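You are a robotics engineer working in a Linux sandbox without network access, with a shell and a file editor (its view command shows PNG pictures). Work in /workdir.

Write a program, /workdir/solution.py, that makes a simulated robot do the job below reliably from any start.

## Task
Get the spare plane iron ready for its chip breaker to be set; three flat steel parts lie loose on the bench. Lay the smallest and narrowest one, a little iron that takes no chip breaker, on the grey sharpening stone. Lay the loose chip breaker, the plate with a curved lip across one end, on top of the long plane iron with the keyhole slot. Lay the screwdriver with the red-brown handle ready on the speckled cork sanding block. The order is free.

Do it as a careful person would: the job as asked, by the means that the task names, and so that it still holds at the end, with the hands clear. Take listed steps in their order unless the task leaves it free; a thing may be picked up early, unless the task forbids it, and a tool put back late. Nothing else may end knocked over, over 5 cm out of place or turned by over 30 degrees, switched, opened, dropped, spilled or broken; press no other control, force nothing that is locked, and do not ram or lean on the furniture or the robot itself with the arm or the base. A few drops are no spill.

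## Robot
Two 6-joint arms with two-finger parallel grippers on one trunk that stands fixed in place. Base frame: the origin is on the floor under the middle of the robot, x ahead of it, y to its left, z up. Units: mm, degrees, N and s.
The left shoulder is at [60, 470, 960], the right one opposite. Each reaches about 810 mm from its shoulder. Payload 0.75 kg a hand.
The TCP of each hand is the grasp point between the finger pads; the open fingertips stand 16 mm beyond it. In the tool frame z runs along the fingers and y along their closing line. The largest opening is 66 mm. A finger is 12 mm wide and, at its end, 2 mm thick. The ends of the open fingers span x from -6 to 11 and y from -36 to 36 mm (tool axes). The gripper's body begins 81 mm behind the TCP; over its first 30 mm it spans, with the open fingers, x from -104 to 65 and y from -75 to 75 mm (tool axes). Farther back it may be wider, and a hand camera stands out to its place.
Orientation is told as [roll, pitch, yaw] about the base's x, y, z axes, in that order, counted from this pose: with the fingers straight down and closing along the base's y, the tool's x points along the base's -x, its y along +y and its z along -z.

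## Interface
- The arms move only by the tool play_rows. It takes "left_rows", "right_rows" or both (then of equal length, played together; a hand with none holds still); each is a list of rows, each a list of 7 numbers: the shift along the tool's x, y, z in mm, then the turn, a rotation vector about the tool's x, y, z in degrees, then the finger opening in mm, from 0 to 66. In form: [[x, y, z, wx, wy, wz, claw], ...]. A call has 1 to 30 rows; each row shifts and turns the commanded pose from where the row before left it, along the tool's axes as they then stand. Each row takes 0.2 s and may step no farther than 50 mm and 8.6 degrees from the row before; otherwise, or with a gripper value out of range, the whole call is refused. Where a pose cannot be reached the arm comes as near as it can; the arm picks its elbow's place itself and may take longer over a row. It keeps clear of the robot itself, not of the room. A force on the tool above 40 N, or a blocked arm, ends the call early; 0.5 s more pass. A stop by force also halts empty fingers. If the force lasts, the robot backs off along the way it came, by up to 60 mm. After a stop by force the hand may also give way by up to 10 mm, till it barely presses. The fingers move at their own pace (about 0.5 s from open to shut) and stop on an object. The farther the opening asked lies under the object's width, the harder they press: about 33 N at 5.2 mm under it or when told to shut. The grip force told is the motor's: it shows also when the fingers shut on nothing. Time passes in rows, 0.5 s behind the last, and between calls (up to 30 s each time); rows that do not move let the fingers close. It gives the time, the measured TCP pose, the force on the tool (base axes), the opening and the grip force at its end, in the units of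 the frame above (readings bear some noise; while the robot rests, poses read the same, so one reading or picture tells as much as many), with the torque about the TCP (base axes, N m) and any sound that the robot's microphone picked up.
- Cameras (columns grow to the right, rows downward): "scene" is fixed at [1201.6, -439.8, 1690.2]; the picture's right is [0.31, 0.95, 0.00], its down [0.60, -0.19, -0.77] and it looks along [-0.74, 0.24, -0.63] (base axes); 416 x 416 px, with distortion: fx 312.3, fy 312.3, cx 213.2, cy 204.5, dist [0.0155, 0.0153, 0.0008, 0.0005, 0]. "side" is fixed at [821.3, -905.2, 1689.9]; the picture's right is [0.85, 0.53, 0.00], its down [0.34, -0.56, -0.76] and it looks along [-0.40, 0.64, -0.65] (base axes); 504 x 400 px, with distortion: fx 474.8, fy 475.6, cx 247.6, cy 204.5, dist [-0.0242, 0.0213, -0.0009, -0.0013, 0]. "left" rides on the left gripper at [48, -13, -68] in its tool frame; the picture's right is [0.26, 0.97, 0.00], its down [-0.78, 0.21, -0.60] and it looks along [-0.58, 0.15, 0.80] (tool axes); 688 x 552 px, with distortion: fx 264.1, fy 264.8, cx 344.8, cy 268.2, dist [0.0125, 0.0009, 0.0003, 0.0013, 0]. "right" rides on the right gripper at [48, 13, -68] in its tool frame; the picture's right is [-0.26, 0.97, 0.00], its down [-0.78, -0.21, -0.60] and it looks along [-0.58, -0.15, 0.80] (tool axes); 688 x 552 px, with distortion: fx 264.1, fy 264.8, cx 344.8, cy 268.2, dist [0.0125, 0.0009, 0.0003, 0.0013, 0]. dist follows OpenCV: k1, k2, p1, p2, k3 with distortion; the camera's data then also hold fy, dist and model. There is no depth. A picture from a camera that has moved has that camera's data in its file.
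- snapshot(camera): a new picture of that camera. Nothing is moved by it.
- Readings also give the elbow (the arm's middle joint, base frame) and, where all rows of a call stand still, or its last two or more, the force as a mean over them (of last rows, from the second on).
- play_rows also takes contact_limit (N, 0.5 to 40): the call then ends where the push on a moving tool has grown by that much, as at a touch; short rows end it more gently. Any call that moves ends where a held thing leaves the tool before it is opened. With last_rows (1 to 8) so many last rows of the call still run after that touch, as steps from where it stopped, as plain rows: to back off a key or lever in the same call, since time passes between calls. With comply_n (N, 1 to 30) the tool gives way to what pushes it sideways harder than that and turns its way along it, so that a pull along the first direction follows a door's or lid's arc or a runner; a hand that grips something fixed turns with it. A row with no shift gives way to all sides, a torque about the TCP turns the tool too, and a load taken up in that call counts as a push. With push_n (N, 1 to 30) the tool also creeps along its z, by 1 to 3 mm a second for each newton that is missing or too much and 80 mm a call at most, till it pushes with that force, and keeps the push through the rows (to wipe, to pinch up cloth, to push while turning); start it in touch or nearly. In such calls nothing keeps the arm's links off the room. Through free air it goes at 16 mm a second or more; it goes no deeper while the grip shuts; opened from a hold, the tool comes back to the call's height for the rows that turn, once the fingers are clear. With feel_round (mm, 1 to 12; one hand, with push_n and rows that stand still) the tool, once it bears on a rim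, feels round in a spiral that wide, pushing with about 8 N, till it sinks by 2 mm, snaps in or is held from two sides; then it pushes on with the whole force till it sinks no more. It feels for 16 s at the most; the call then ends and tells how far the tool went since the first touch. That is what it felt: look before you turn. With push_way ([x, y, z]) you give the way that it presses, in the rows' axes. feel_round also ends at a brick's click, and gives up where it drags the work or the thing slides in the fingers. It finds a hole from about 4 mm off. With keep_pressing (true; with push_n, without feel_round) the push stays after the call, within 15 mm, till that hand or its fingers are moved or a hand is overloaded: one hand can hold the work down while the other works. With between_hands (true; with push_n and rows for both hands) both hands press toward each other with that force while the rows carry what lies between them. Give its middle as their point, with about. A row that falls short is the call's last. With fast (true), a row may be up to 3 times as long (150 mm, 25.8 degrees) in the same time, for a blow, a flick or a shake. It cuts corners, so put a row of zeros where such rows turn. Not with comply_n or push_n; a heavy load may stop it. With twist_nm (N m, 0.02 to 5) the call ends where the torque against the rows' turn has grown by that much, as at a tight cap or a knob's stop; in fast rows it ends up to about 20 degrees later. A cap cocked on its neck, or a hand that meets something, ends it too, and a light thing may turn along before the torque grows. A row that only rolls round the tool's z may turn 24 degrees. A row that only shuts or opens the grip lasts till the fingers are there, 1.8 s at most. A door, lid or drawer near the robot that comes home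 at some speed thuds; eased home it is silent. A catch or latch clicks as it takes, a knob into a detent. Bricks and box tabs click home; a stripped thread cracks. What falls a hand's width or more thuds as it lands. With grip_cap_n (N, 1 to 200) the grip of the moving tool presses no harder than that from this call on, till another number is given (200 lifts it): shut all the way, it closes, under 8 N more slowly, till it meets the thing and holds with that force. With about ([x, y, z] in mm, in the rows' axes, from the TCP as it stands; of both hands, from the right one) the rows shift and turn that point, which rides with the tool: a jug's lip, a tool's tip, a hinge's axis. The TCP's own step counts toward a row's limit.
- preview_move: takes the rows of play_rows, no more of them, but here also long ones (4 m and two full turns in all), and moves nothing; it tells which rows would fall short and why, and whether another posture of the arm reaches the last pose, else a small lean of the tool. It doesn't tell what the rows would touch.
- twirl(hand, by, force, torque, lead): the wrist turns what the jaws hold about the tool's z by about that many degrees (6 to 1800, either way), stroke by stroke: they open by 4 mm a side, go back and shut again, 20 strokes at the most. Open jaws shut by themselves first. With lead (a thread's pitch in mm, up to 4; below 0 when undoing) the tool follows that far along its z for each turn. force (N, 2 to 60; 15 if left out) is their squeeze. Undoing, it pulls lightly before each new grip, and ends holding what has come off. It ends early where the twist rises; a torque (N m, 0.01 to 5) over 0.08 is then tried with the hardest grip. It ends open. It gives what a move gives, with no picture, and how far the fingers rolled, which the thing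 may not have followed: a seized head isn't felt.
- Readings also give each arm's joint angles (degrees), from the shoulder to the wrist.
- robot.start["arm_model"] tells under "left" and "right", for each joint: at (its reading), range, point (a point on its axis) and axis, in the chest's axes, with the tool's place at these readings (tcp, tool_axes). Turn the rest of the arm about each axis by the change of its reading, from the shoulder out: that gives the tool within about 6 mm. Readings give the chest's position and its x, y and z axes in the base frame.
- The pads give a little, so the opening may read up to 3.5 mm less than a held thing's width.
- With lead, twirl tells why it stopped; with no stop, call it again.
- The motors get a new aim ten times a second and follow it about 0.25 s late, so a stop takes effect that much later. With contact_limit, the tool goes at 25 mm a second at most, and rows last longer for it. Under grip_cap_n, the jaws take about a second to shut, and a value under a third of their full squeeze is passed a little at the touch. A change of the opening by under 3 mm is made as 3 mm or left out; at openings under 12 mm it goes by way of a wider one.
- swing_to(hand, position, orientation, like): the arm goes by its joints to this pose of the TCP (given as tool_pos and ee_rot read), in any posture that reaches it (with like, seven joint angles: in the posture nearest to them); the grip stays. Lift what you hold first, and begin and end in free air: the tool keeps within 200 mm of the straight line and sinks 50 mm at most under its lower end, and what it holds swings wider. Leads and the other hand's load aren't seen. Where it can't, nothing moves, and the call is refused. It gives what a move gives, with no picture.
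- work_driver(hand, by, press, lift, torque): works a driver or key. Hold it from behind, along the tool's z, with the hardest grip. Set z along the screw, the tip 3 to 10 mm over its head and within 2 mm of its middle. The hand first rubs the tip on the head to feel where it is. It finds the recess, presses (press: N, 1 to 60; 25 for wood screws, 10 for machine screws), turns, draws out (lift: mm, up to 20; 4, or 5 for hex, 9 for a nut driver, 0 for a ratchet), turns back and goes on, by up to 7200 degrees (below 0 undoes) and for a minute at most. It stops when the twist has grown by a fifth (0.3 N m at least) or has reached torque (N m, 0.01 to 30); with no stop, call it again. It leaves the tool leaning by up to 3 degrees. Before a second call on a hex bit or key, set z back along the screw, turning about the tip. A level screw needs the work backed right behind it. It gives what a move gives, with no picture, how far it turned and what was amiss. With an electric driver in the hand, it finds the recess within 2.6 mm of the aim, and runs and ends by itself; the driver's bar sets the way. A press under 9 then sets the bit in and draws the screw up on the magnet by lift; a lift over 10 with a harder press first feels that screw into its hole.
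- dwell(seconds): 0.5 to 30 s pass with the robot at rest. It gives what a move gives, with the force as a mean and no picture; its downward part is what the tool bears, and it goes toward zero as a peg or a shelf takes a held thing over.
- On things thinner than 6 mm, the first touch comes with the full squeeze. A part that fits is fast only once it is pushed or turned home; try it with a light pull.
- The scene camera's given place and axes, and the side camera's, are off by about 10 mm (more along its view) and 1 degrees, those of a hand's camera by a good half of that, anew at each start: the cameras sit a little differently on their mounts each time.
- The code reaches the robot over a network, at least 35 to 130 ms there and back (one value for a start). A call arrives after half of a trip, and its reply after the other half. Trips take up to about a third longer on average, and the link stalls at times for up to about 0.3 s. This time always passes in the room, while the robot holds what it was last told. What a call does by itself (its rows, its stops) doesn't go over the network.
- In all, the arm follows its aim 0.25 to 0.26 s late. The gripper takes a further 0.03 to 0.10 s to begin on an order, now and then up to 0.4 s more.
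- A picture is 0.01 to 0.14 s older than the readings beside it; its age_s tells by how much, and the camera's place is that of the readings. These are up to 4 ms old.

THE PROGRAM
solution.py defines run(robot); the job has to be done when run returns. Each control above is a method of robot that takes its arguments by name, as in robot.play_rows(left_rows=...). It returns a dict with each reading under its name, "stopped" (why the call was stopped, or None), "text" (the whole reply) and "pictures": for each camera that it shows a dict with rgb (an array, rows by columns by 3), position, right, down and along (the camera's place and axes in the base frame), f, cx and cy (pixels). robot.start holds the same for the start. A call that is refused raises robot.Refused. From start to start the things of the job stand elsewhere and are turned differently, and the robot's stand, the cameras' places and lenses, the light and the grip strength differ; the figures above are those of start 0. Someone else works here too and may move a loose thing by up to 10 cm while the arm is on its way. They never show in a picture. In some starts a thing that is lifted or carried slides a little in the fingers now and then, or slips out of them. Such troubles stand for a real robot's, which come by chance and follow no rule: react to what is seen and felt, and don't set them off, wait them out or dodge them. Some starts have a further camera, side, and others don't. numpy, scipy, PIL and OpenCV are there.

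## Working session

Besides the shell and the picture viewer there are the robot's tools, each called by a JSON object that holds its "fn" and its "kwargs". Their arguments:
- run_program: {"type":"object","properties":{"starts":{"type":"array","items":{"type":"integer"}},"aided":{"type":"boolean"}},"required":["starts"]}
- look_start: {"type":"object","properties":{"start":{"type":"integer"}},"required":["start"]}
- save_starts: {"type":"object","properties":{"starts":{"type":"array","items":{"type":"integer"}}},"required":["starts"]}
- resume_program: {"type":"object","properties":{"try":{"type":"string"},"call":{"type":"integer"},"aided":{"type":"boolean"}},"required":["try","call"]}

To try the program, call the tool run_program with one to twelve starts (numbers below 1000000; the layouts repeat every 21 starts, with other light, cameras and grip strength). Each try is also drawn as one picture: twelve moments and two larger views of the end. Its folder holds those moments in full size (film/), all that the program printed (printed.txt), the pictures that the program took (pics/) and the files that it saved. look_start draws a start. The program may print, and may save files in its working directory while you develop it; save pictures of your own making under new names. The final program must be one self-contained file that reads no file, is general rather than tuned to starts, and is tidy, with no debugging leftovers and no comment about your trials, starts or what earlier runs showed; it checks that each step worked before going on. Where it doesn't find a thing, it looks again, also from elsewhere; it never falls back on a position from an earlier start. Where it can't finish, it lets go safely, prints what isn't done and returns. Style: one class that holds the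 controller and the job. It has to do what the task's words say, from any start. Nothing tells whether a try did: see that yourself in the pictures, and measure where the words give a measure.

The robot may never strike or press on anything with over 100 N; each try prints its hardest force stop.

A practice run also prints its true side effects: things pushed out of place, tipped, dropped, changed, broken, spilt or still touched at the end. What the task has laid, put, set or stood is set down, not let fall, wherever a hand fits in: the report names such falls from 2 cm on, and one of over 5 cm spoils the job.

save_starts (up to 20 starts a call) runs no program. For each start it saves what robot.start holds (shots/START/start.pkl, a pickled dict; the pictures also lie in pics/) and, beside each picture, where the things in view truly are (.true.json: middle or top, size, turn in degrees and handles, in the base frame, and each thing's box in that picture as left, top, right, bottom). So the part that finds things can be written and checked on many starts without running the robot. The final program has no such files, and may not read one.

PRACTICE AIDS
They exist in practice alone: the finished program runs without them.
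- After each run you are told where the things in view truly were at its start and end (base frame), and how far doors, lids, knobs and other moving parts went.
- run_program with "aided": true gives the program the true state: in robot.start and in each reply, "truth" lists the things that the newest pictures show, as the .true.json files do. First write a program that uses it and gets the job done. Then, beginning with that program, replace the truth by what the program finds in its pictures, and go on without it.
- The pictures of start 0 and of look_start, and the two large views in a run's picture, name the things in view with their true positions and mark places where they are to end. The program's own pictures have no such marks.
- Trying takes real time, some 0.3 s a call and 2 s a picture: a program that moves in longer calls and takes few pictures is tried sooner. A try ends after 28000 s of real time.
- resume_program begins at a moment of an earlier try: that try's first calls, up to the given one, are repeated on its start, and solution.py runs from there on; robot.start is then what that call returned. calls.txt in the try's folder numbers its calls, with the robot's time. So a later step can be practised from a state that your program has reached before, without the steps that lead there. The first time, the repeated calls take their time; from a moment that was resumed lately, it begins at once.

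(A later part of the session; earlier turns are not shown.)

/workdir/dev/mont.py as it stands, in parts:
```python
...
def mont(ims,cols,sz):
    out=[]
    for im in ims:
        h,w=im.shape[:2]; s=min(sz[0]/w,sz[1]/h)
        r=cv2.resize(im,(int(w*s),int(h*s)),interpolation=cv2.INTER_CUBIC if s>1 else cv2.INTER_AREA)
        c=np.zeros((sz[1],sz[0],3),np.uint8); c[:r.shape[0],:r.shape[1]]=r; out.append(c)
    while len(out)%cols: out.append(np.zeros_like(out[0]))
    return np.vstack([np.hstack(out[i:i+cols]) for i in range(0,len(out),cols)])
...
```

View /workdir/tmp/m1.png

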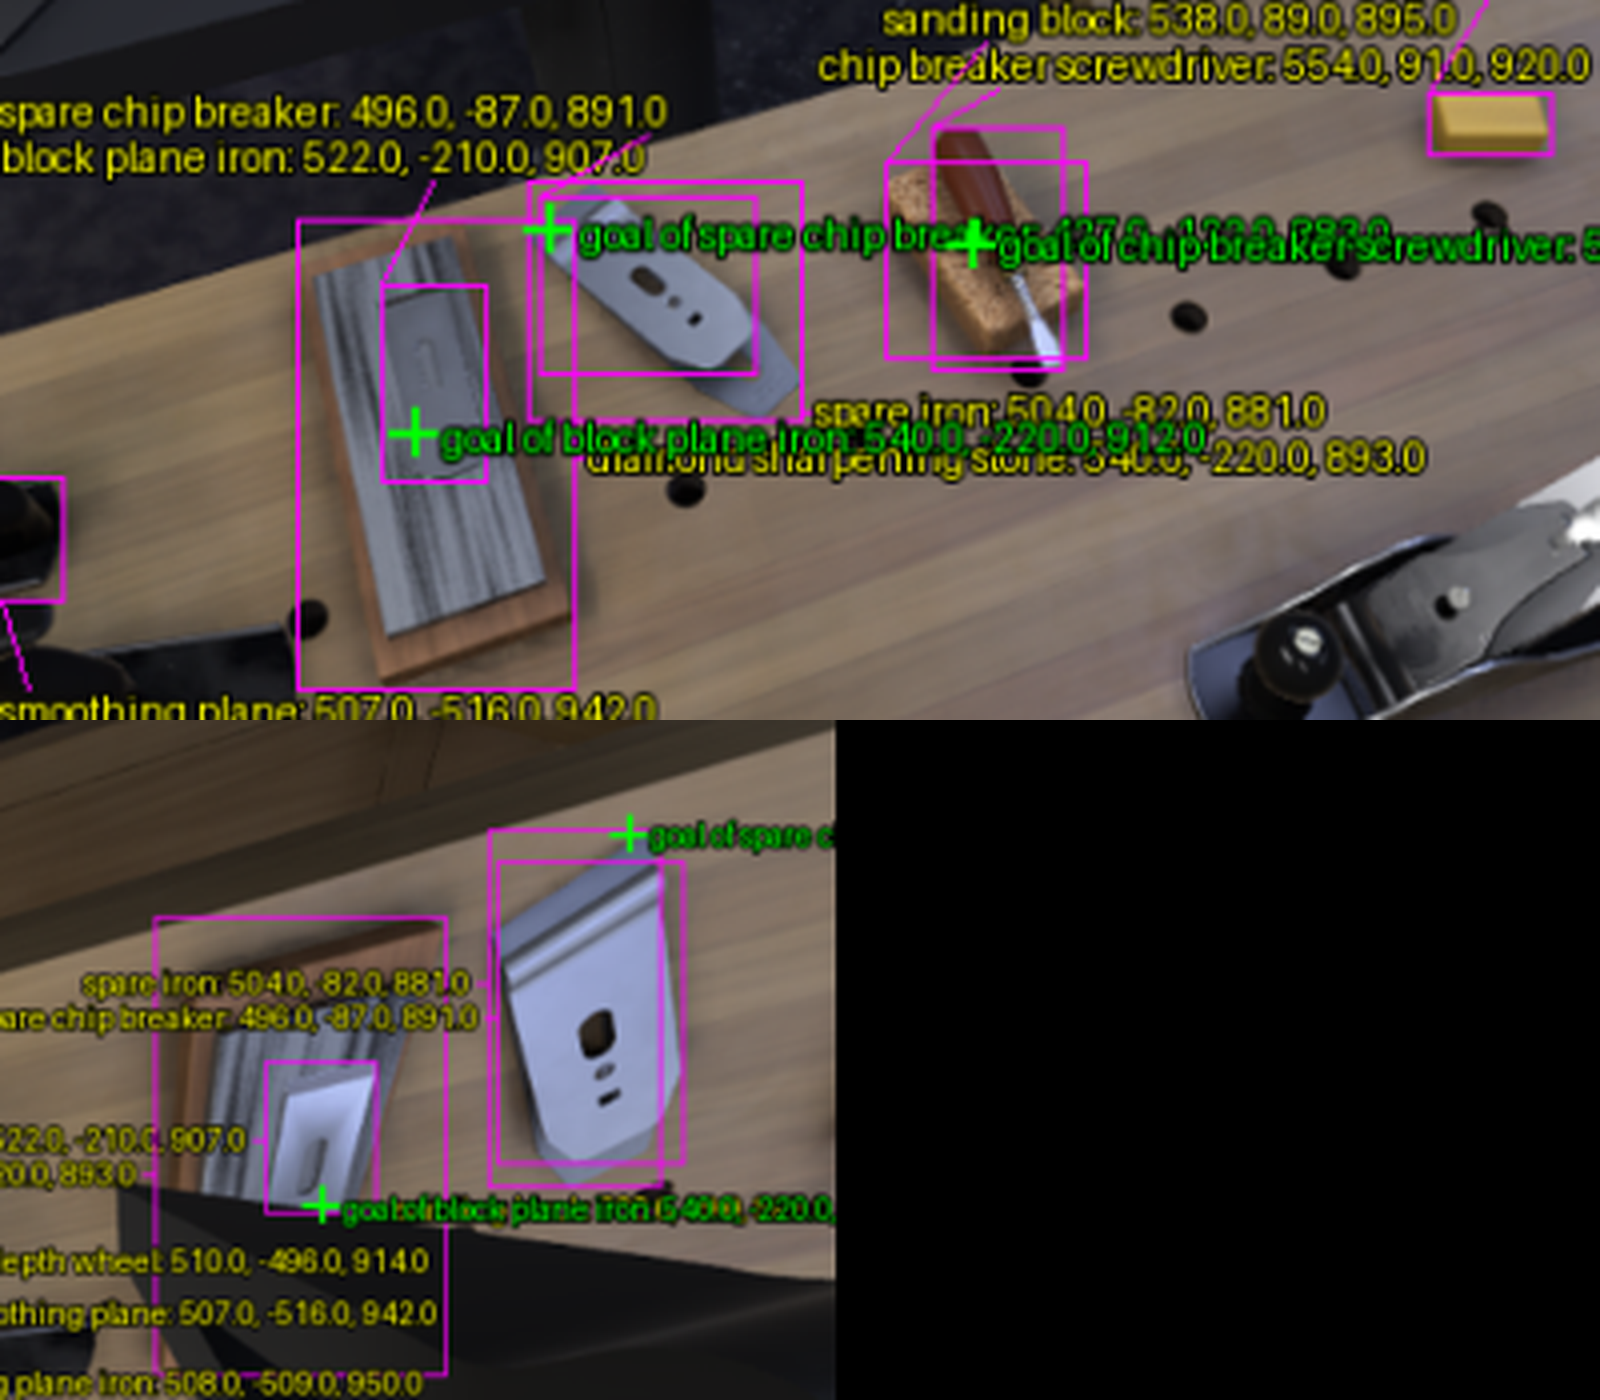

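{"fn": "run_program", "kwargs": {"starts": [221,222,223,224,225,226,227,228,229,230], "aided": false}}

```text
start 221: the program ran to its end; ended at 192 s after 133 calls; force stops 0; side effects: none; picture: runs/026_start221/film.png
truly, at the start (base frame, mm): block plane iron middle [498.0, 40.0, 881.0], turned -135.0 degrees; diamond sharpening stone middle [590.0, -170.0, 893.0], turned 90.0 degrees; spare chip breaker middle [490.0, 173.0, 888.0], turned 0.0 degrees; spare iron middle [554.0, -32.0, 881.0], turned -63.0 degrees; chip breaker screwdriver middle [508.0, 289.0, 890.0], turned 85.0 degrees; sanding block middle [650.0, 177.0, 895.0], turned -121.0 degrees; smoothing plane lateral lever middle [565.0, -415.0, 985.0], turned to 0.0 degrees (shut -24.0, open 24.0)
truly, at the end (base frame, mm): block plane iron middle [588.0, -165.0, 907.0], turned 89.0 degrees; diamond sharpening stone middle [590.0, -170.0, 893.0], turned 90.0 degrees; spare chip breaker middle [548.0, -35.0, 890.0], turned -63.0 degrees; spare iron middle [554.0, -32.0, 881.0], turned -63.0 degrees; chip breaker screwdriver middle [664.0, 176.0, 920.0], turned 107.0 degrees; sanding block middle [651.0, 178.0, 895.0], turned -121.0 degrees; smoothing plane cam lever middle [562.0, -438.0, 988.0], turned to -0.0 degrees (shut 0.0, open 95.0); smoothing plane lateral lever middle [565.0, -415.0, 985.0], turned to 0.0 degrees (shut -24.0, open 24.0); smoothing plane iron middle [558.0, -459.0, 950.0], turned -8.0 degrees; smoothing plane lever cap middle [555.0, -485.0, 939.0], turned -8.0 degrees; smoothing plane chip breaker middle [555.0, -483.0, 932.0], turned -8.0 degrees; smoothing plane middle [557.0, -466.0, 942.0], turned -8.0 degrees; smoothing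 plane depth wheel middle [560.0, -446.0, 914.0], turned to 60.0 degrees (shut -120.0, open 240.0); jack plane cam lever middle [663.0, -415.0, 988.0], turned to -0.0 degrees (shut 0.0, open 95.0); jack plane lateral lever middle [666.0, -392.0, 986.0], turned to 0.0 degrees (shut -24.0, open 24.0); jack plane iron middle [659.0, -435.0, 950.0], turned -9.0 degrees
truly, parts that move: smoothing plane lateral lever turns from -24 (shut) to 24 (open) degrees: 0 at the start, 0 to 0 on the way, 0 at the end; smoothing plane cam lever turns from 0 (shut) to 95 (open) degrees: -0 at the start, -0 to -0 on the way, -0 at the end; smoothing plane depth wheel turns from -120 (shut) to 240 (open) degrees: 60 at the start, 60 to 60 on the way, 60 at the end; jack plane cam lever turns from 0 (shut) to 95 (open) degrees: -0 at the start, -0 to -0 on the way, -0 at the end; jack plane lateral lever turns from -24 (shut) to 24 (open) degrees: 0 at the start, 0 to 0 on the way, 0 at the end; spare chip breaker screw turns from 0 (shut) to 180 (open) degrees: 179.9 at the start, 177.9 to 179.9 on the way, 178.3 at the end; jack plane depth wheel turns from -120 (shut) to 240 (open) degrees: 60 at the start, 60 to 60 on the way, 60 at the end; short jack plane cam lever turns from 0 (shut) to 95 (open) degrees: -0 at the start, -0 to -0 on the way, -0 at the end
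done

start 222: the program ran to its end; ended at 132 s after 92 calls; force stops 0; side effects: none; picture: runs/026_start222/film.png
truly, at the start (base frame, mm): block plane iron middle [604.0, -53.0, 881.0], turned -63.0 degrees; diamond sharpening stone middle [629.0, -251.0, 893.0], turned 89.0 degrees; spare chip breaker middle [490.0, 73.0, 888.0], turned 0.0 degrees; spare iron middle [554.0, -132.0, 881.0], turned -63.0 degrees; chip breaker screwdriver middle [465.0, 333.0, 890.0], turned 124.0 degrees; sanding block middle [679.0, 155.0, 895.0], turned 7.0 degrees; spare chip breaker screw middle [490.0, 92.0, 883.0], turned to 179.9 degrees (shut 0.0, open 180.0); beeswax block middle [610.0, 350.0, 891.0], turned 70.0 degrees
truly, at the end (base frame, mm): block plane iron middle [625.0, -241.0, 907.0], turned -92.0 degrees; diamond sharpening stone middle [629.0, -251.0, 893.0], turned 89.0 degrees; spare chip breaker middle [549.0, -136.0, 891.0], turned -64.0 degrees; spare iron middle [554.0, -132.0, 881.0], turned -63.0 degrees; chip breaker screwdriver middle [691.0, 148.0, 920.0], turned 66.0 degrees; sanding block middle [679.0, 155.0, 895.0], turned 7.0 degrees; smoothing plane lateral lever middle [565.0, -515.0, 985.0], turned to 0.0 degrees (shut -24.0, open 24.0); smoothing plane cam lever middle [562.0, -538.0, 988.0], turned to -0.0 degrees (shut 0.0, open 95.0); smoothing plane iron middle [558.0, -559.0, 950.0], turned -8.0 degrees; smoothing plane depth wheel middle [560.0, -546.0, 914.0], turned to 60.0 degrees (shut -120.0, open 240.0); smoothing plane middle [557.0, -566.0, 942.0], turned -8.0 degrees; smoothing plane lever cap middle [555.0, -585.0, 939.0], turned -8.0 degrees; smoothing plane chip breaker middle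 [555.0, -583.0, 932.0], turned -8.0 degrees; beeswax block middle [610.0, 350.0, 891.0], turned 70.0 degrees; jack plane lateral lever middle [666.0, -492.0, 986.0], turned to 0.0 degrees (shut -24.0, open 24.0); jack plane cam lever middle [663.0, -515.0, 988.0], turned to -0.0 degrees (shut 0.0, open 95.0)
truly, parts that move: spare chip breaker screw turns from 0 (shut) to 180 (open) degrees: 179.9 at the start, 179.9 to 180 on the way, 180 at the end; smoothing plane lateral lever turns from -24 (shut) to 24 (open) degrees: 0 at the start, 0 to 0 on the way, 0 at the end; smoothing plane depth wheel turns from -120 (shut) to 240 (open) degrees: 60 at the start, 60 to 60 on the way, 60 at the end; jack plane lateral lever turns from -24 (shut) to 24 (open) degrees: 0 at the start, 0 to 0 on the way, 0 at the end; jack plane cam lever turns from 0 (shut) to 95 (open) degrees: -0 at the start, -0 to -0 on the way, -0 at the end; smoothing plane cam lever turns from 0 (shut) to 95 (open) degrees: -0 at the start, -0 to -0 on the way, -0 at the end; short jack plane depth wheel turns from -120 (shut) to 240 (open) degrees: 60 at the start, 60 to 60 on the way, 60 at the end; short jack plane cam lever turns from 0 (shut) to 95 (open) degrees: -0 at the start, -0 to -0 on the way, -0 at the end
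done

start 223: the program ran to its end; ended at 159 s after 124 calls; force stops 0; side effects: block iron tipped; picture: runs/026_start223/film.png
truly, at the start (base frame, mm): block plane iron middle [440.0, -59.0, 881.0], turned 66.0 degrees; diamond sharpening stone middle [540.0, -270.0, 893.0], turned 90.0 degrees; spare chip breaker middle [440.0, 73.0, 888.0], turned 0.0 degrees; spare iron middle [504.0, -132.0, 881.0], turned -63.0 degrees; chip breaker screwdriver middle [560.0, 218.0, 890.0], turned 50.0 degrees; sanding block middle [535.0, 63.0, 895.0], turned 108.0 degrees; spare chip breaker screw middle [440.0, 92.0, 883.0], turned to 179.9 degrees (shut 0.0, open 180.0); beeswax block middle [560.0, 350.0, 891.0], turned 70.0 degrees
truly, at the end (base frame, mm): block plane iron middle [541.0, -264.0, 907.0], turned -90.0 degrees; diamond sharpening stone middle [540.0, -270.0, 893.0], turned 90.0 degrees; spare chip breaker middle [499.0, -134.0, 890.0], turned -63.0 degrees; spare iron middle [504.0, -132.0, 881.0], turned -63.0 degrees; chip breaker screwdriver middle [537.0, 49.0, 920.0], turned 28.0 degrees; sanding block middle [537.0, 63.0, 895.0], turned 108.0 degrees; smoothing plane lateral lever middle [515.0, -515.0, 985.0], turned to 0.0 degrees (shut -24.0, open 24.0); smoothing plane cam lever middle [512.0, -538.0, 988.0], turned to -0.0 degrees (shut 0.0, open 95.0); smoothing plane iron middle [508.0, -559.0, 950.0], turned -8.0 degrees; smoothing plane depth wheel middle [510.0, -546.0, 914.0], turned to 60.0 degrees (shut -120.0, open 240.0); smoothing plane middle [507.0, -566.0, 942.0], turned -8.0 degrees; smoothing plane lever cap middle [505.0, -585.0, 939.0], turned -8.0 degrees; smoothing plane chip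 breaker middle [505.0, -583.0, 932.0], turned -8.0 degrees; jack plane cam lever middle [613.0, -515.0, 988.0], turned to -0.0 degrees (shut 0.0, open 95.0); beeswax block middle [560.0, 350.0, 891.0], turned 70.0 degrees; jack plane iron middle [609.0, -535.0, 950.0], turned -9.0 degrees
truly, parts that move: spare chip breaker screw turns from 0 (shut) to 180 (open) degrees: 179.9 at the start, 179.9 to 180 on the way, 179.9 at the end; smoothing plane lateral lever turns from -24 (shut) to 24 (open) degrees: 0 at the start, 0 to 0 on the way, 0 at the end; smoothing plane cam lever turns from 0 (shut) to 95 (open) degrees: -0 at the start, -0 to -0 on the way, -0 at the end; jack plane lateral lever turns from -24 (shut) to 24 (open) degrees: 0 at the start, 0 to 0 on the way, 0 at the end; jack plane cam lever turns from 0 (shut) to 95 (open) degrees: -0 at the start, -0 to -0 on the way, -0 at the end; smoothing plane depth wheel turns from -120 (shut) to 240 (open) degrees: 60 at the start, 60 to 60 on the way, 60 at the end; short jack plane depth wheel turns from -120 (shut) to 240 (open) degrees: 60 at the start, 60 to 60 on the way, 60 at the end; jack plane depth wheel turns from -120 (shut) to 240 (open) degrees: 60 at the start, 60 to 60 on the way, 60 at the end
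transfer failed: stopped in row 4 (right hand): the held thing left the tool
transfer failed: stopped in row 6 (right hand): the held thing left the tool
done

start 224: the program ran to its end; ended at 230 s after 158 calls; force stops 0; side effects: none; picture: runs/026_start224/film.png
truly, at the start (base frame, mm): block plane iron middle [487.0, -3.0, 881.0], turned -49.0 degrees; diamond sharpening stone middle [553.0, -232.0, 893.0], turned -91.0 degrees; spare chip breaker middle [440.0, 123.0, 888.0], turned 0.0 degrees; spare iron middle [504.0, -82.0, 881.0], turned -63.0 degrees; chip breaker screwdriver middle [418.0, 284.0, 890.0], turned -45.0 degrees; sanding block middle [609.0, 126.0, 895.0], turned 1.0 degrees; spare chip breaker screw middle [440.0, 142.0, 883.0], turned to 179.9 degrees (shut 0.0, open 180.0); beeswax block middle [560.0, 400.0, 891.0], turned 70.0 degrees; smoothing plane lateral lever middle [515.0, -465.0, 985.0], turned to 0.0 degrees (shut -24.0, open 24.0); smoothing plane cam lever middle [512.0, -488.0, 988.0], turned to -0.0 degrees (shut 0.0, open 95.0); smoothing plane depth wheel middle [510.0, -496.0, 914.0], turned to 60.0 degrees (shut -120.0, open 240.0); smoothing plane iron middle [508.0, -509.0, 950.0], turned -8.0 degrees; smoothing plane middle [507.0, -516.0, 942.0], turned -8.0 degrees; jack plane cam lever middle [613.0, -465.0, 988.0], turned to -0.0 degrees (shut 0.0, open 95.0)
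truly, at the end (base frame, mm): block plane iron middle [551.0, -222.0, 907.0], turned -92.0 degrees; diamond sharpening stone middle [553.0, -232.0, 893.0], turned -91.0 degrees; spare chip breaker middle [499.0, -82.0, 891.0], turned -63.0 degrees; spare iron middle [504.0, -82.0, 881.0], turned -63.0 degrees; chip breaker screwdriver middle [620.0, 127.0, 920.0], turned 81.0 degrees; sanding block middle [609.0, 126.0, 895.0], turned 1.0 degrees; smoothing plane lateral lever middle [515.0, -465.0, 985.0], turned to 0.0 degrees (shut -24.0, open 24.0); smoothing plane cam lever middle [512.0, -488.0, 988.0], turned to -0.0 degrees (shut 0.0, open 95.0); smoothing plane iron middle [508.0, -509.0, 950.0], turned -8.0 degrees; smoothing plane lever cap middle [505.0, -535.0, 939.0], turned -8.0 degrees; smoothing plane middle [507.0, -516.0, 942.0], turned -8.0 degrees; smoothing plane depth wheel middle [510.0, -496.0, 914.0], turned to 60.0 degrees (shut -120.0, open 240.0); smoothing plane chip breaker middle [505.0, -533.0, 932.0], turned -8.0 degrees; jack plane cam lever middle [613.0, -465.0, 988.0], turned to -0.0 degrees (shut 0.0, open 95.0); beeswax block middle [560.0, 400.0, 891.0], turned 70.0 degrees; jack plane iron middle [609.0, -485.0, 950.0], turned -9.0 degrees
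truly, parts that move: spare chip breaker screw turns from 0 (shut) to 180 (open) degrees: 179.9 at the start, 179.7 to 180 on the way, 179.7 at the end; smoothing plane lateral lever turns from -24 (shut) to 24 (open) degrees: 0 at the start, 0 to 0 on the way, 0 at the end; smoothing plane cam lever turns from 0 (shut) to 95 (open) degrees: -0 at the start, -0 to -0 on the way, -0 at the end; smoothing plane depth wheel turns from -120 (shut) to 240 (open) degrees: 60 at the start, 60 to 60 on the way, 60 at the end; jack plane cam lever turns from 0 (shut) to 95 (open) degrees: -0 at the start, -0 to -0 on the way, -0 at the end; jack plane depth wheel turns from -120 (shut) to 240 (open) degrees: 60 at the start, 60 to 60 on the way, 60 at the end; jack plane lateral lever turns from -24 (shut) to 24 (open) degrees: 0 at the start, 0 to 0 on the way, 0 at the end; short jack plane depth wheel turns from -120 (shut) to 240 (open) degrees: 60 at the start, 60 to 60 on the way, 60 at the end
transfer failed: stopped in row 11 (left hand): the held thing left the tool
transfer failed: stopped in row 7 (left hand): the held thing left the tool
done

start 225: the program ran to its end; ended at 246 s after 173 calls; force stops 0; side effects: none; picture: runs/026_start225/film.png
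truly, at the start (base frame, mm): block plane iron middle [453.0, -7.0, 881.0], turned -118.0 degrees; diamond sharpening stone middle [500.0, -233.0, 893.0], turned 88.0 degrees; spare chip breaker middle [440.0, 123.0, 888.0], turned 0.0 degrees; spare iron middle [504.0, -82.0, 881.0], turned -63.0 degrees; chip breaker screwdriver middle [456.0, 312.0, 890.0], turned -82.0 degrees; sanding block middle [589.0, 49.0, 895.0], turned -10.0 degrees; spare chip breaker screw middle [440.0, 142.0, 883.0], turned to 179.9 degrees (shut 0.0, open 180.0); beeswax block middle [560.0, 400.0, 891.0], turned 70.0 degrees; smoothing plane lateral lever middle [515.0, -465.0, 985.0], turned to 0.0 degrees (shut -24.0, open 24.0)
truly, at the end (base frame, mm): block plane iron middle [500.0, -230.0, 907.0], turned -93.0 degrees; diamond sharpening stone middle [500.0, -233.0, 893.0], turned 88.0 degrees; spare chip breaker middle [499.0, -89.0, 891.0], turned -63.0 degrees; spare iron middle [504.0, -85.0, 881.0], turned -63.0 degrees; chip breaker screwdriver middle [603.0, 49.0, 920.0], turned 69.0 degrees; sanding block middle [589.0, 49.0, 895.0], turned -10.0 degrees; smoothing plane lateral lever middle [515.0, -465.0, 985.0], turned to 0.0 degrees (shut -24.0, open 24.0); smoothing plane cam lever middle [512.0, -488.0, 988.0], turned to -0.0 degrees (shut 0.0, open 95.0); smoothing plane iron middle [508.0, -509.0, 950.0], turned -8.0 degrees; smoothing plane lever cap middle [505.0, -535.0, 939.0], turned -8.0 degrees; smoothing plane middle [507.0, -516.0, 942.0], turned -8.0 degrees; smoothing plane depth wheel middle [510.0, -496.0, 914.0], turned to 60.0 degrees (shut -120.0, open 240.0); smoothing plane chip breaker middle [505.0, -533.0, 932.0], turned -8.0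 degrees; jack plane cam lever middle [613.0, -465.0, 988.0], turned to -0.0 degrees (shut 0.0, open 95.0); beeswax block middle [560.0, 400.0, 891.0], turned 70.0 degrees; jack plane iron middle [609.0, -485.0, 950.0], turned -9.0 degrees
truly, parts that move: spare chip breaker screw turns from 0 (shut) to 180 (open) degrees: 179.9 at the start, 179.1 to 180 on the way, 180 at the end; smoothing plane lateral lever turns from -24 (shut) to 24 (open) degrees: 0 at the start, 0 to 0 on the way, 0 at the end; smoothing plane cam lever turns from 0 (shut) to 95 (open) degrees: -0 at the start, -0 to -0 on the way, -0 at the end; smoothing plane depth wheel turns from -120 (shut) to 240 (open) degrees: 60 at the start, 60 to 60 on the way, 60 at the end; jack plane lateral lever turns from -24 (shut) to 24 (open) degrees: 0 at the start, 0 to 0 on the way, 0 at the end; jack plane cam lever turns from 0 (shut) to 95 (open) degrees: -0 at the start, -0 to -0 on the way, -0 at the end; short jack plane depth wheel turns from -120 (shut) to 240 (open) degrees: 60 at the start, 60 to 60 on the way, 60 at the end; short jack plane cam lever turns from 0 (shut) to 95 (open) degrees: -0 at the start, -0 to -0 on the way, -0 at the end
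transfer failed: stopped in row 5 (right hand): the held thing left the tool
transfer failed: stopped in row 8 (left hand): the held thing left the tool
transfer failed: stopped in row 20 (left hand): the held thing left the tool
done

start 226: the program ran to its end; ended at 203 s after 151 calls; force stops 1, the hardest at 40 N; side effects: none; picture: runs/026_start226/film.png
truly, at the start (base frame, mm): block plane iron middle [510.0, 30.0, 881.0], turned -59.0 degrees; diamond sharpening stone middle [559.0, -168.0, 893.0], turned 98.0 degrees; spare chip breaker middle [440.0, 173.0, 888.0], turned 0.0 degrees; spare iron middle [504.0, -32.0, 881.0], turned -63.0 degrees; chip breaker screwdriver middle [483.0, 310.0, 890.0], turned 92.0 degrees; sanding block middle [549.0, 165.0, 895.0], turned -14.0 degrees; spare chip breaker screw middle [440.0, 192.0, 883.0], turned to 179.9 degrees (shut 0.0, open 180.0); beeswax block middle [560.0, 450.0, 891.0], turned 70.0 degrees; smoothing plane lateral lever middle [515.0, -415.0, 985.0], turned to 0.0 degrees (shut -24.0, open 24.0); smoothing plane cam lever middle [512.0, -438.0, 988.0], turned to -0.0 degrees (shut 0.0, open 95.0)
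truly, at the end (base frame, mm): block plane iron middle [558.0, -166.0, 907.0], turned -82.0 degrees; diamond sharpening stone middle [559.0, -168.0, 893.0], turned 98.0 degrees; spare chip breaker middle [494.0, -33.0, 890.0], turned -64.0 degrees; spare iron middle [503.0, -29.0, 881.0], turned -64.0 degrees; chip breaker screwdriver middle [556.0, 160.0, 920.0], turned 75.0 degrees; sanding block middle [549.0, 165.0, 895.0], turned -14.0 degrees; smoothing plane cam lever middle [512.0, -438.0, 988.0], turned to -0.0 degrees (shut 0.0, open 95.0); smoothing plane lateral lever middle [515.0, -415.0, 985.0], turned to 0.0 degrees (shut -24.0, open 24.0); smoothing plane iron middle [508.0, -459.0, 950.0], turned -8.0 degrees; smoothing plane lever cap middle [505.0, -485.0, 939.0], turned -8.0 degrees; smoothing plane chip breaker middle [505.0, -483.0, 932.0], turned -8.0 degrees; smoothing plane middle [507.0, -466.0, 942.0], turned -8.0 degrees; smoothing plane depth wheel middle [510.0, -446.0, 914.0], turned to 60.0 degrees (shut -120.0, open 240.0); jack plane cam lever middle [613.0, -415.0, 988.0], turned to -0.0 degrees (shut 0.0, open 95.0); jack plane lateral lever middle [616.0, -392.0, 986.0], turned to 0.0 degrees (shut -24.0, open 24.0); beeswax block middle [560.0, 450.0, 891.0], turned 70.0 degrees
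truly, parts that move: spare chip breaker screw turns from 0 (shut) to 180 (open) degrees: 179.9 at the start, 177 to 179.9 on the way, 177.6 at the end; smoothing plane lateral lever turns from -24 (shut) to 24 (open) degrees: 0 at the start, 0 to 0 on the way, 0 at the end; smoothing plane cam lever turns from 0 (shut) to 95 (open) degrees: -0 at the start, -0 to -0 on the way, -0 at the end; smoothing plane depth wheel turns from -120 (shut) to 240 (open) degrees: 60 at the start, 60 to 60 on the way, 60 at the end; jack plane cam lever turns from 0 (shut) to 95 (open) degrees: -0 at the start, -0 to -0 on the way, -0 at the end; jack plane lateral lever turns from -24 (shut) to 24 (open) degrees: 0 at the start, 0 to 0 on the way, 0 at the end; short jack plane depth wheel turns from -120 (shut) to 240 (open) degrees: 60 at the start, 60 to 60 on the way, 60 at the end; short jack plane cam lever turns from 0 (shut) to 95 (open) degrees: -0 at the start, -0 to -0 on the way, -0 at the end
transfer failed: stopped in row 8 (right hand): the held thing left the tool
transfer failed: stopped in row 6 (left hand): the held thing left the tool
done

start 227: the program ran to its end; ended at 268 s after 195 calls; force stops 0; side effects: none; picture: runs/026_start227/film.png
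truly, at the start (base frame, mm): block plane iron middle [518.0, -10.0, 881.0], turned -128.0 degrees; diamond sharpening stone middle [540.0, -218.0, 893.0], turned 86.0 degrees; spare chip breaker middle [490.0, 123.0, 888.0], turned 0.0 degrees; spare iron middle [554.0, -82.0, 881.0], turned -63.0 degrees; chip breaker screwdriver middle [487.0, 399.0, 890.0], turned 168.0 degrees; sanding block middle [594.0, 121.0, 895.0], turned 128.0 degrees; spare chip breaker screw middle [490.0, 142.0, 883.0], turned to 179.9 degrees (shut 0.0, open 180.0); smoothing plane lever cap middle [555.0, -535.0, 939.0], turned -8.0 degrees; smoothing plane chip breaker middle [555.0, -533.0, 932.0], turned -8.0 degrees; smoothing plane iron middle [558.0, -509.0, 950.0], turned -8.0 degrees; smoothing plane cam lever middle [562.0, -488.0, 988.0], turned to -0.0 degrees (shut 0.0, open 95.0); poplar batten middle [599.0, -636.0, 884.0], turned -7.0 degrees; smoothing plane middle [557.0, -516.0, 942.0], turned -8.0 degrees; smoothing plane depth wheel middle [560.0, -496.0, 914.0], turned to 60.0 degrees (shut -120.0, open 240.0); smoothing plane lateral lever middle [565.0, -465.0, 985.0], turned to 0.0 degrees (shut -24.0, open 24.0); jack plane lever cap middle [655.0, -511.0, 939.0], turned -9.0 degrees
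truly, at the end (base frame, mm): block plane iron middle [539.0, -212.0, 907.0], turned 86.0 degrees; diamond sharpening stone middle [540.0, -218.0, 893.0], turned 86.0 degrees; spare chip breaker middle [545.0, -82.0, 890.0], turned -66.0 degrees; spare iron middle [552.0, -79.0, 881.0], turned -66.0 degrees; chip breaker screwdriver middle [595.0, 107.0, 920.0], turned 48.0 degrees; sanding block middle [593.0, 121.0, 895.0], turned 128.0 degrees; smoothing plane lateral lever middle [565.0, -465.0, 985.0], turned to 0.0 degrees (shut -24.0, open 24.0); smoothing plane cam lever middle [562.0, -488.0, 988.0], turned to -0.0 degrees (shut 0.0, open 95.0); smoothing plane iron middle [558.0, -509.0, 950.0], turned -8.0 degrees; smoothing plane lever cap middle [555.0, -535.0, 939.0], turned -8.0 degrees; smoothing plane middle [557.0, -516.0, 942.0], turned -8.0 degrees; smoothing plane depth wheel middle [560.0, -496.0, 914.0], turned to 60.0 degrees (shut -120.0, open 240.0); smoothing plane chip breaker middle [555.0, -533.0, 932.0], turned -8.0 degrees; jack plane cam lever middle [663.0, -465.0, 988.0], turned to -0.0 degrees (shut 0.0, open 95.0); jack plane lateral lever middle [666.0, -442.0, 986.0], turned to 0.0 degrees (shut -24.0, open 24.0); beeswax block middle [610.0, 400.0, 891.0], turned 70.0 degrees
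truly, parts that move: spare chip breaker screw turns from 0 (shut) to 180 (open) degrees: 179.9 at the start, 179.1 to 179.9 on the way, 179.9 at the end; smoothing plane cam lever turns from 0 (shut) to 95 (open) degrees: -0 at the start, -0 to -0 on the way, -0 at the end; smoothing plane depth wheel turns from -120 (shut) to 240 (open) degrees: 60 at the start, 60 to 60 on the way, 60 at the end; smoothing plane lateral lever turns from -24 (shut) to 24 (open) degrees: 0 at the start, 0 to 0 on the way, 0 at the end; jack plane cam lever turns from 0 (shut) to 95 (open) degrees: -0 at the start, -0 to -0 on the way, -0 at the end; jack plane lateral lever turns from -24 (shut) to 24 (open) degrees: 0 at the start, 0 to 0 on the way, 0 at the end; jack plane depth wheel turns from -120 (shut) to 240 (open) degrees: 60 at the start, 60 to 60 on the way, 60 at the end; short jack plane cam lever turns from 0 (shut) to 95 (open) degrees: -0 at the start, -0 to -0 on the way, -0 at the end
transfer failed: stopped in row 9 (left hand): the held thing left the tool
transfer failed: stopped in row 18 (right hand): the held thing left the tool
transfer failed: stopped in row 7 (right hand): the held thing left the tool
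done

start 228: the program ran to its end; ended at 132 s after 84 calls; force stops 0; side effects: none; picture: runs/026_start228/film.png
truly, at the start (base frame, mm): block plane iron middle [434.0, -76.0, 881.0], turned -18.0 degrees; diamond sharpening stone middle [540.0, -270.0, 893.0], turned 90.0 degrees; spare chip breaker middle [440.0, 73.0, 888.0], turned 0.0 degrees; spare iron middle [504.0, -132.0, 881.0], turned -63.0 degrees; chip breaker screwdriver middle [356.0, 274.0, 890.0], turned -76.0 degrees; sanding block middle [555.0, 73.0, 895.0], turned -137.0 degrees; spare chip breaker screw middle [440.0, 92.0, 883.0], turned to 179.9 degrees (shut 0.0, open 180.0); beeswax block middle [560.0, 350.0, 891.0], turned 70.0 degrees; smoothing plane lateral lever middle [515.0, -515.0, 985.0], turned to 0.0 degrees (shut -24.0, open 24.0)
truly, at the end (base frame, mm): block plane iron middle [524.0, -265.0, 907.0], turned -90.0 degrees; diamond sharpening stone middle [540.0, -270.0, 893.0], turned 90.0 degrees; spare chip breaker middle [493.0, -134.0, 891.0], turned -63.0 degrees; spare iron middle [504.0, -132.0, 881.0], turned -63.0 degrees; chip breaker screwdriver middle [563.0, 59.0, 920.0], turned 94.0 degrees; sanding block middle [555.0, 73.0, 895.0], turned -137.0 degrees; smoothing plane lateral lever middle [515.0, -515.0, 985.0], turned to 0.0 degrees (shut -24.0, open 24.0); smoothing plane cam lever middle [512.0, -538.0, 988.0], turned to -0.0 degrees (shut 0.0, open 95.0); smoothing plane iron middle [508.0, -559.0, 950.0], turned -8.0 degrees; smoothing plane depth wheel middle [510.0, -546.0, 914.0], turned to 60.0 degrees (shut -120.0, open 240.0); smoothing plane middle [507.0, -566.0, 942.0], turned -8.0 degrees;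 smoothing plane lever cap middle [505.0, -585.0, 939.0], turned -8.0 degrees; smoothing plane chip breaker middle [505.0, -583.0, 932.0], turned -8.0 degrees; jack plane lateral lever middle [616.0, -492.0, 986.0], turned to 0.0 degrees (shut -24.0, open 24.0); beeswax block middle [560.0, 350.0, 891.0], turned 70.0 degrees; jack plane cam lever middle [613.0, -515.0, 988.0], turned to -0.0 degrees (shut 0.0, open 95.0)
truly, parts that move: spare chip breaker screw turns from 0 (shut) to 180 (open) degrees: 179.9 at the start, 179.6 to 179.9 on the way, 179.6 at the end; smoothing plane lateral lever turns from -24 (shut) to 24 (open) degrees: 0 at the start, 0 to 0 on the way, 0 at the end; smoothing plane cam lever turns from 0 (shut) to 95 (open) degrees: -0 at the start, -0 to -0 on the way, -0 at the end; smoothing plane depth wheel turns from -120 (shut) to 240 (open) degrees: 60 at the start, 60 to 60 on the way, 60 at the end; jack plane lateral lever turns from -24 (shut) to 24 (open) degrees: 0 at the start, 0 to 0 on the way, 0 at the end; jack plane cam lever turns from 0 (shut) to 95 (open) degrees: -0 at the start, -0 to -0 on the way, -0 at the end; jack plane depth wheel turns from -120 (shut) to 240 (open) degrees: 60 at the start, 60 to 60 on the way, 60 at the end; short jack plane depth wheel turns from -120 (shut) to 240 (open) degrees: 60 at the start, 60 to 60 on the way, 60 at the end
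done

start 229: the program ran to its end; ended at 141 s after 89 calls; force stops 0; side effects: none; picture: runs/026_start229/film.png
truly, at the start (base frame, mm): block plane iron middle [463.0, -73.0, 881.0], turned 117.0 degrees; diamond sharpening stone middle [540.0, -270.0, 893.0], turned 90.0 degrees; spare chip breaker middle [440.0, 73.0, 888.0], turned 0.0 degrees; spare iron middle [504.0, -132.0, 881.0], turned -63.0 degrees; chip breaker screwdriver middle [423.0, 274.0, 890.0], turned -169.0 degrees; sanding block middle [548.0, 220.0, 895.0], turned -138.0 degrees; spare chip breaker screw middle [440.0, 92.0, 883.0], turned to 179.9 degrees (shut 0.0, open 180.0); beeswax block middle [560.0, 350.0, 891.0], turned 70.0 degrees; smoothing plane lateral lever middle [515.0, -515.0, 985.0], turned to 0.0 degrees (shut -24.0, open 24.0); smoothing plane cam lever middle [512.0, -538.0, 988.0], turned to -0.0 degrees (shut 0.0, open 95.0)
truly, at the end (base frame, mm): block plane iron middle [541.0, -264.0, 907.0], turned 90.0 degrees; diamond sharpening stone middle [540.0, -270.0, 893.0], turned 90.0 degrees; spare chip breaker middle [499.0, -137.0, 891.0], turned -63.0 degrees; spare iron middle [507.0, -136.0, 881.0], turned -64.0 degrees; chip breaker screwdriver middle [558.0, 230.0, 920.0], turned 122.0 degrees; sanding block middle [550.0, 217.0, 895.0], turned -138.0 degrees; smoothing plane lateral lever middle [515.0, -515.0, 985.0], turned to 0.0 degrees (shut -24.0, open 24.0); smoothing plane cam lever middle [512.0, -538.0, 988.0], turned to -0.0 degrees (shut 0.0, open 95.0); smoothing plane iron middle [508.0, -559.0, 950.0], turned -8.0 degrees; smoothing plane depth wheel middle [510.0, -546.0, 914.0], turned to 60.0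 degrees (shut -120.0, open 240.0); smoothing plane middle [507.0, -566.0, 942.0], turned -8.0 degrees; smoothing plane lever cap middle [505.0, -585.0, 939.0], turned -8.0 degrees; smoothing plane chip breaker middle [505.0, -583.0, 932.0], turned -8.0 degrees; jack plane cam lever middle [613.0, -515.0, 988.0], turned to -0.0 degrees (shut 0.0, open 95.0); beeswax block middle [560.0, 350.0, 891.0], turned 70.0 degrees; jack plane iron middle [609.0, -535.0, 950.0], turned -9.0 degrees
truly, parts that move: spare chip breaker screw turns from 0 (shut) to 180 (open) degrees: 179.9 at the start, 179.7 to 180 on the way, 179.8 at the end; smoothing plane lateral lever turns from -24 (shut) to 24 (open) degrees: 0 at the start, 0 to 0 on the way, 0 at the end; smoothing plane cam lever turns from 0 (shut) to 95 (open) degrees: -0 at the start, -0 to -0 on the way, -0 at the end; smoothing plane depth wheel turns from -120 (shut) to 240 (open) degrees: 60 at the start, 60 to 60 on the way, 60 at the end; jack plane cam lever turns from 0 (shut) to 95 (open) degrees: -0 at the start, -0 to -0 on the way, -0 at the end; jack plane lateral lever turns from -24 (shut) to 24 (open) degrees: 0 at the start, 0 to 0 on the way, 0 at the end; short jack plane depth wheel turns from -120 (shut) to 240 (open) degrees: 60 at the start, 60 to 60 on the way, 60 at the end; short jack plane cam lever turns from 0 (shut) to 95 (open) degrees: -0 at the start, -0 to -0 on the way, -0 at the end
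transfer failed: it has moved
done

start 230: the program ran to its end; ended at 210 s after 136 calls; force stops 2, the hardest at 40 N; side effects: none; picture: runs/026_start230/film.png
truly, at the start (base frame, mm): block plane iron middle [451.0, 73.0, 881.0], turned 92.0 degrees; diamond sharpening stone middle [492.0, -170.0, 893.0], turned 86.0 degrees; spare chip breaker middle [440.0, 173.0, 888.0], turned 0.0 degrees; spare iron middle [504.0, -32.0, 881.0], turned -63.0 degrees; chip breaker screwdriver middle [565.0, 338.0, 890.0], turned -62.0 degrees; sanding block middle [610.0, 207.0, 895.0], turned 139.0 degrees; spare chip breaker screw middle [440.0, 192.0, 883.0], turned to 179.9 degrees (shut 0.0, open 180.0); beeswax block middle [560.0, 450.0, 891.0], turned 70.0 degrees; smoothing plane lateral lever middle [515.0, -415.0, 985.0], turned to 0.0 degrees (shut -24.0, open 24.0)
truly, at the end (base frame, mm): block plane iron middle [495.0, -170.0, 907.0], turned 85.0 degrees; diamond sharpening stone middle [492.0, -170.0, 893.0], turned 86.0 degrees; spare chip breaker middle [495.0, -36.0, 891.0], turned -63.0 degrees; spare iron middle [504.0, -32.0, 881.0], turned -63.0 degrees; chip breaker screwdriver middle [597.0, 211.0, 920.0], turned -121.0 degrees; sanding block middle [610.0, 207.0, 895.0], turned 139.0 degrees; smoothing plane cam lever middle [512.0, -438.0, 988.0], turned to -0.0 degrees (shut 0.0, open 95.0); smoothing plane lateral lever middle [515.0, -415.0, 985.0], turned to 0.0 degrees (shut -24.0, open 24.0); smoothing plane iron middle [508.0, -459.0, 950.0], turned -8.0 degrees; smoothing plane lever cap middle [505.0, -485.0, 939.0], turned -8.0 degrees; smoothing plane chip breaker middle [505.0, -483.0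, 932.0], turned -8.0 degrees; smoothing plane middle [507.0, -466.0, 942.0], turned -8.0 degrees; smoothing plane depth wheel middle [510.0, -446.0, 914.0], turned to 60.0 degrees (shut -120.0, open 240.0); jack plane cam lever middle [613.0, -415.0, 988.0], turned to -0.0 degrees (shut 0.0, open 95.0); jack plane lateral lever middle [616.0, -392.0, 986.0], turned to 0.0 degrees (shut -24.0, open 24.0); beeswax block middle [560.0, 450.0, 891.0], turned 70.0 degrees
truly, parts that move: spare chip breaker screw turns from 0 (shut) to 180 (open) degrees: 179.9 at the start, 179.9 to 180 on the way, 180 at the end; smoothing plane lateral lever turns from -24 (shut) to 24 (open) degrees: 0 at the start, 0 to 0 on the way, 0 at the end; smoothing plane cam lever turns from 0 (shut) to 95 (open) degrees: -0 at the start, -0 to -0 on the way, -0 at the end; smoothing plane depth wheel turns from -120 (shut) to 240 (open) degrees: 60 at the start, 60 to 60 on the way, 60 at the end; jack plane cam lever turns from 0 (shut) to 95 (open) degrees: -0 at the start, -0 to -0 on the way, -0 at the end; jack plane lateral lever turns from -24 (shut) to 24 (open) degrees: 0 at the start, 0 to 0 on the way, 0 at the end; short jack plane depth wheel turns from -120 (shut) to 240 (open) degrees: 60 at the start, 60 to 60 on the way, 60 at the end; short jack plane cam lever turns from 0 (shut) to 95 (open) degrees: -0 at the start, -0 to -0 on the way, -0 at the end
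done
```

View /workdir/runs/026_start223/film.png

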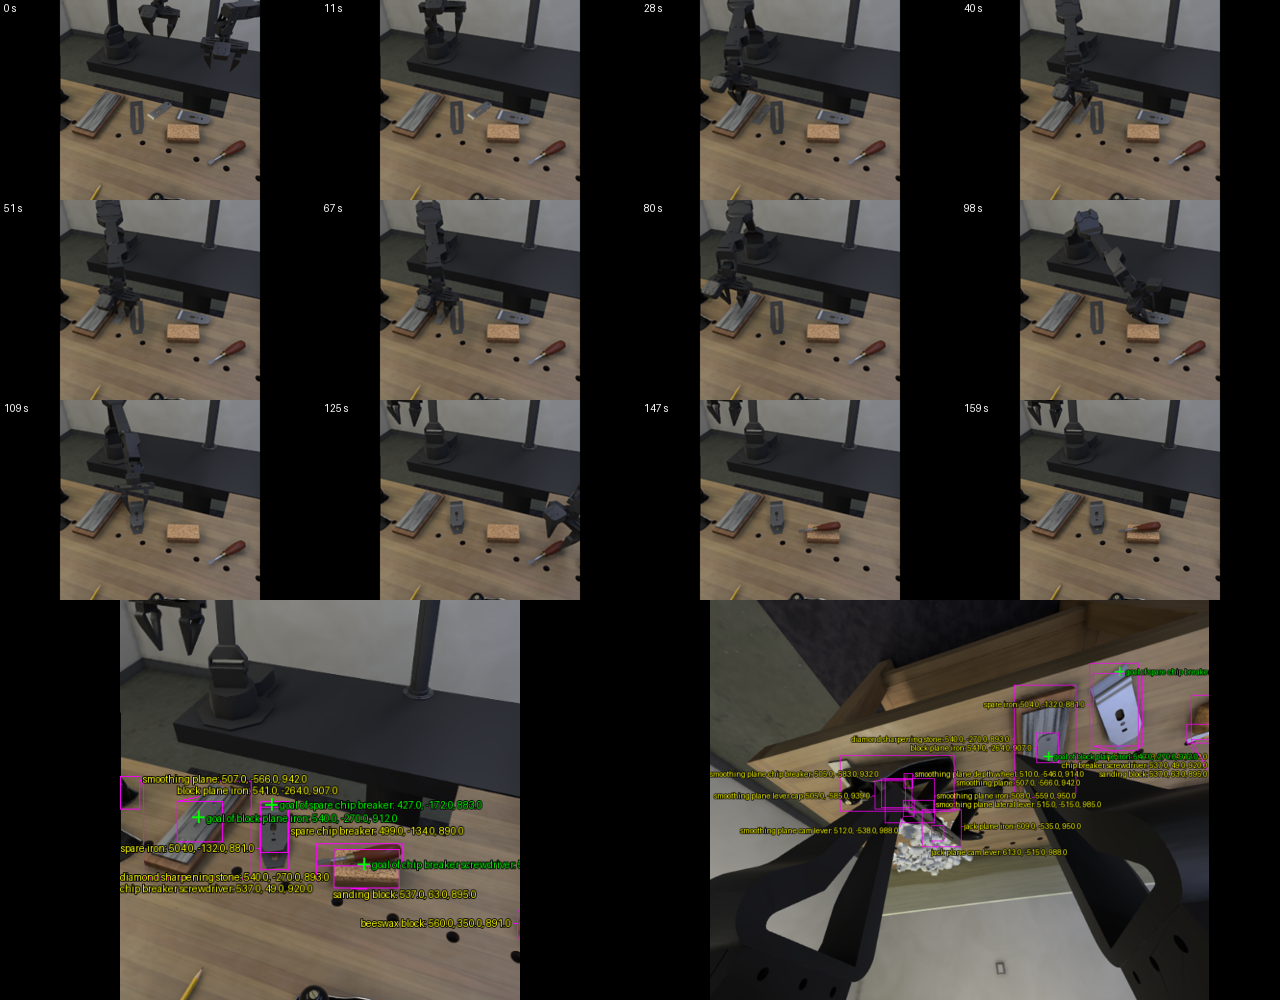

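```bash
cd /workdir && ls runs/026_start223/pics | grep png | tr '\n' ' '; head -70 runs/026_start223/calls.txt | tr '\n' ';'; cat dev/mont.py
```

```text
000_left.png 000_right.png 000_scene.png 000_side.png 005_left.png 009_right.png 011_right.png 015_right.png 017_right.png 019_right.png 022_right.png 024_right.png 030_right.png 033_right.png 039_right.png 046_right.png 050_right.png 053_right.png 055_right.png 061_right.png 063_right.png 067_right.png 070_right.png 072_right.png 074_right.png 077_right.png 084_right.png 087_right.png 090_right.png 096_right.png 099_right.png 101_right.png 104_right.png 112_right.png 117_left.png 121_left.png 127_left.png 130_left.png 132_left.png 134_left.png 141_left.png 145_right.png 147_right.png 1 1.5 s swing_to;2 3.1 s swing_to;3 5.0 s play_rows;4 5.1 s snapshot;5 9.1 s play_rows;6 11.1 s play_rows;7 11.1 s snapshot;8 14.4 s play_rows;9 14.5 s snapshot;10 16.5 s play_rows;11 17.7 s play_rows;12 17.7 s snapshot;13 19.4 s play_rows;14 19.4 s snapshot;15 21.1 s play_rows;16 21.2 s snapshot;17 22.7 s play_rows;18 22.8 s snapshot;19 25.8 s play_rows;20 25.9 s snapshot;21 28.1 s play_rows;22 28.9 s swing_to;23 29.7 s play_rows;24 31.7 s play_rows;25 31.7 s snapshot;26 34.5 s play_rows;27 34.6 s snapshot;28 36.5 s play_rows;29 37.6 s play_rows;30 38.6 s play_rows;31 39.6 s play_rows;32 39.6 s snapshot;33 41.9 s play_rows;34 42.9 s play_rows;35 43.8 s play_rows;36 44.8 s play_rows;37 45.8 s play_rows;38 45.8 s snapshot;39 47.2 s play_rows;40 48.1 s play_rows;41 49.1 s play_rows;42 49.1 s snapshot;43 51.3 s play_rows;44 51.4 s snapshot;45 53.0 s play_rows;46 53.0 s snapshot;47 54.9 s play_rows;48 55.8 s swing_to;49 56.5 s play_rows;50 58.7 s play_rows;51 58.7 s snapshot;52 61.5 s play_rows;53 61.5 s snapshot;54 63.5 s play_rows;55 64.7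 s play_rows;56 64.7 s snapshot;57 66.8 s play_rows;58 66.8 s snapshot;59 69.3 s play_rows;60 69.4 s snapshot;61 71.6 s play_rows;62 71.7 s snapshot;63 73.7 s play_rows;64 73.7 s snapshot;65 76.1 s play_rows;66 77.4 s play_rows;67 78.4 s play_rows;68 80.1 s play_rows;69 81.3 s play_rows;70 81.4 s snapshot;import pickle,sys,cv2,numpy as np
def mont(ims,cols,sz):
    out=[]
    for im in ims:
        h,w=im.shape[:2]; s=min(sz[0]/w,sz[1]/h)
        r=cv2.resize(im,(int(w*s),int(h*s)),interpolation=cv2.INTER_CUBIC if s>1 else cv2.INTER_AREA)
        c=np.zeros((sz[1],sz[0],3),np.uint8); c[:r.shape[0],:r.shape[1]]=r; out.append(c)
    while len(out)%cols: out.append(np.zeros_like(out[0]))
    return np.vstack([np.hstack(out[i:i+cols]) for i in range(0,len(out),cols)])
if __name__=='__main__':
    cam=sys.argv[1]; ss=[int(a) for a in sys.argv[3:]]
    ims=[]
    for s in ss:
        st=pickle.load(open(f'shots/{s}/start.pkl','rb'))
        im=st['pictures'][cam]['rgb'][:,:,::-1].copy()
        cv2.putText(im,str(s),(5,20),0,0.7,(0,255,255),2); ims.append(im)
    h,w=ims[0].shape[:2]
    cv2.imwrite(sys.argv[2],mont(ims,4 if cam=='scene' else 3,(w,h)))
```

```bash
cd /workdir && python - <<'E'
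import sys; sys.path.insert(0,'dev')
import cv2
from mont import mont
ims=[]
for n in (15,24,30,33,46,55,61,63,70,77,84,87):
    im=cv2.imread('runs/026_start223/pics/%03d_right.png'%n)[60:480,84:604].copy(); cv2.putText(im,str(n),(5,24),0,0.8,(0,255,255),2); ims.append(im)
cv2.imwrite('tmp/m1.png',mont(ims,4,(440,355)))
E
```

```text
(no output)
```

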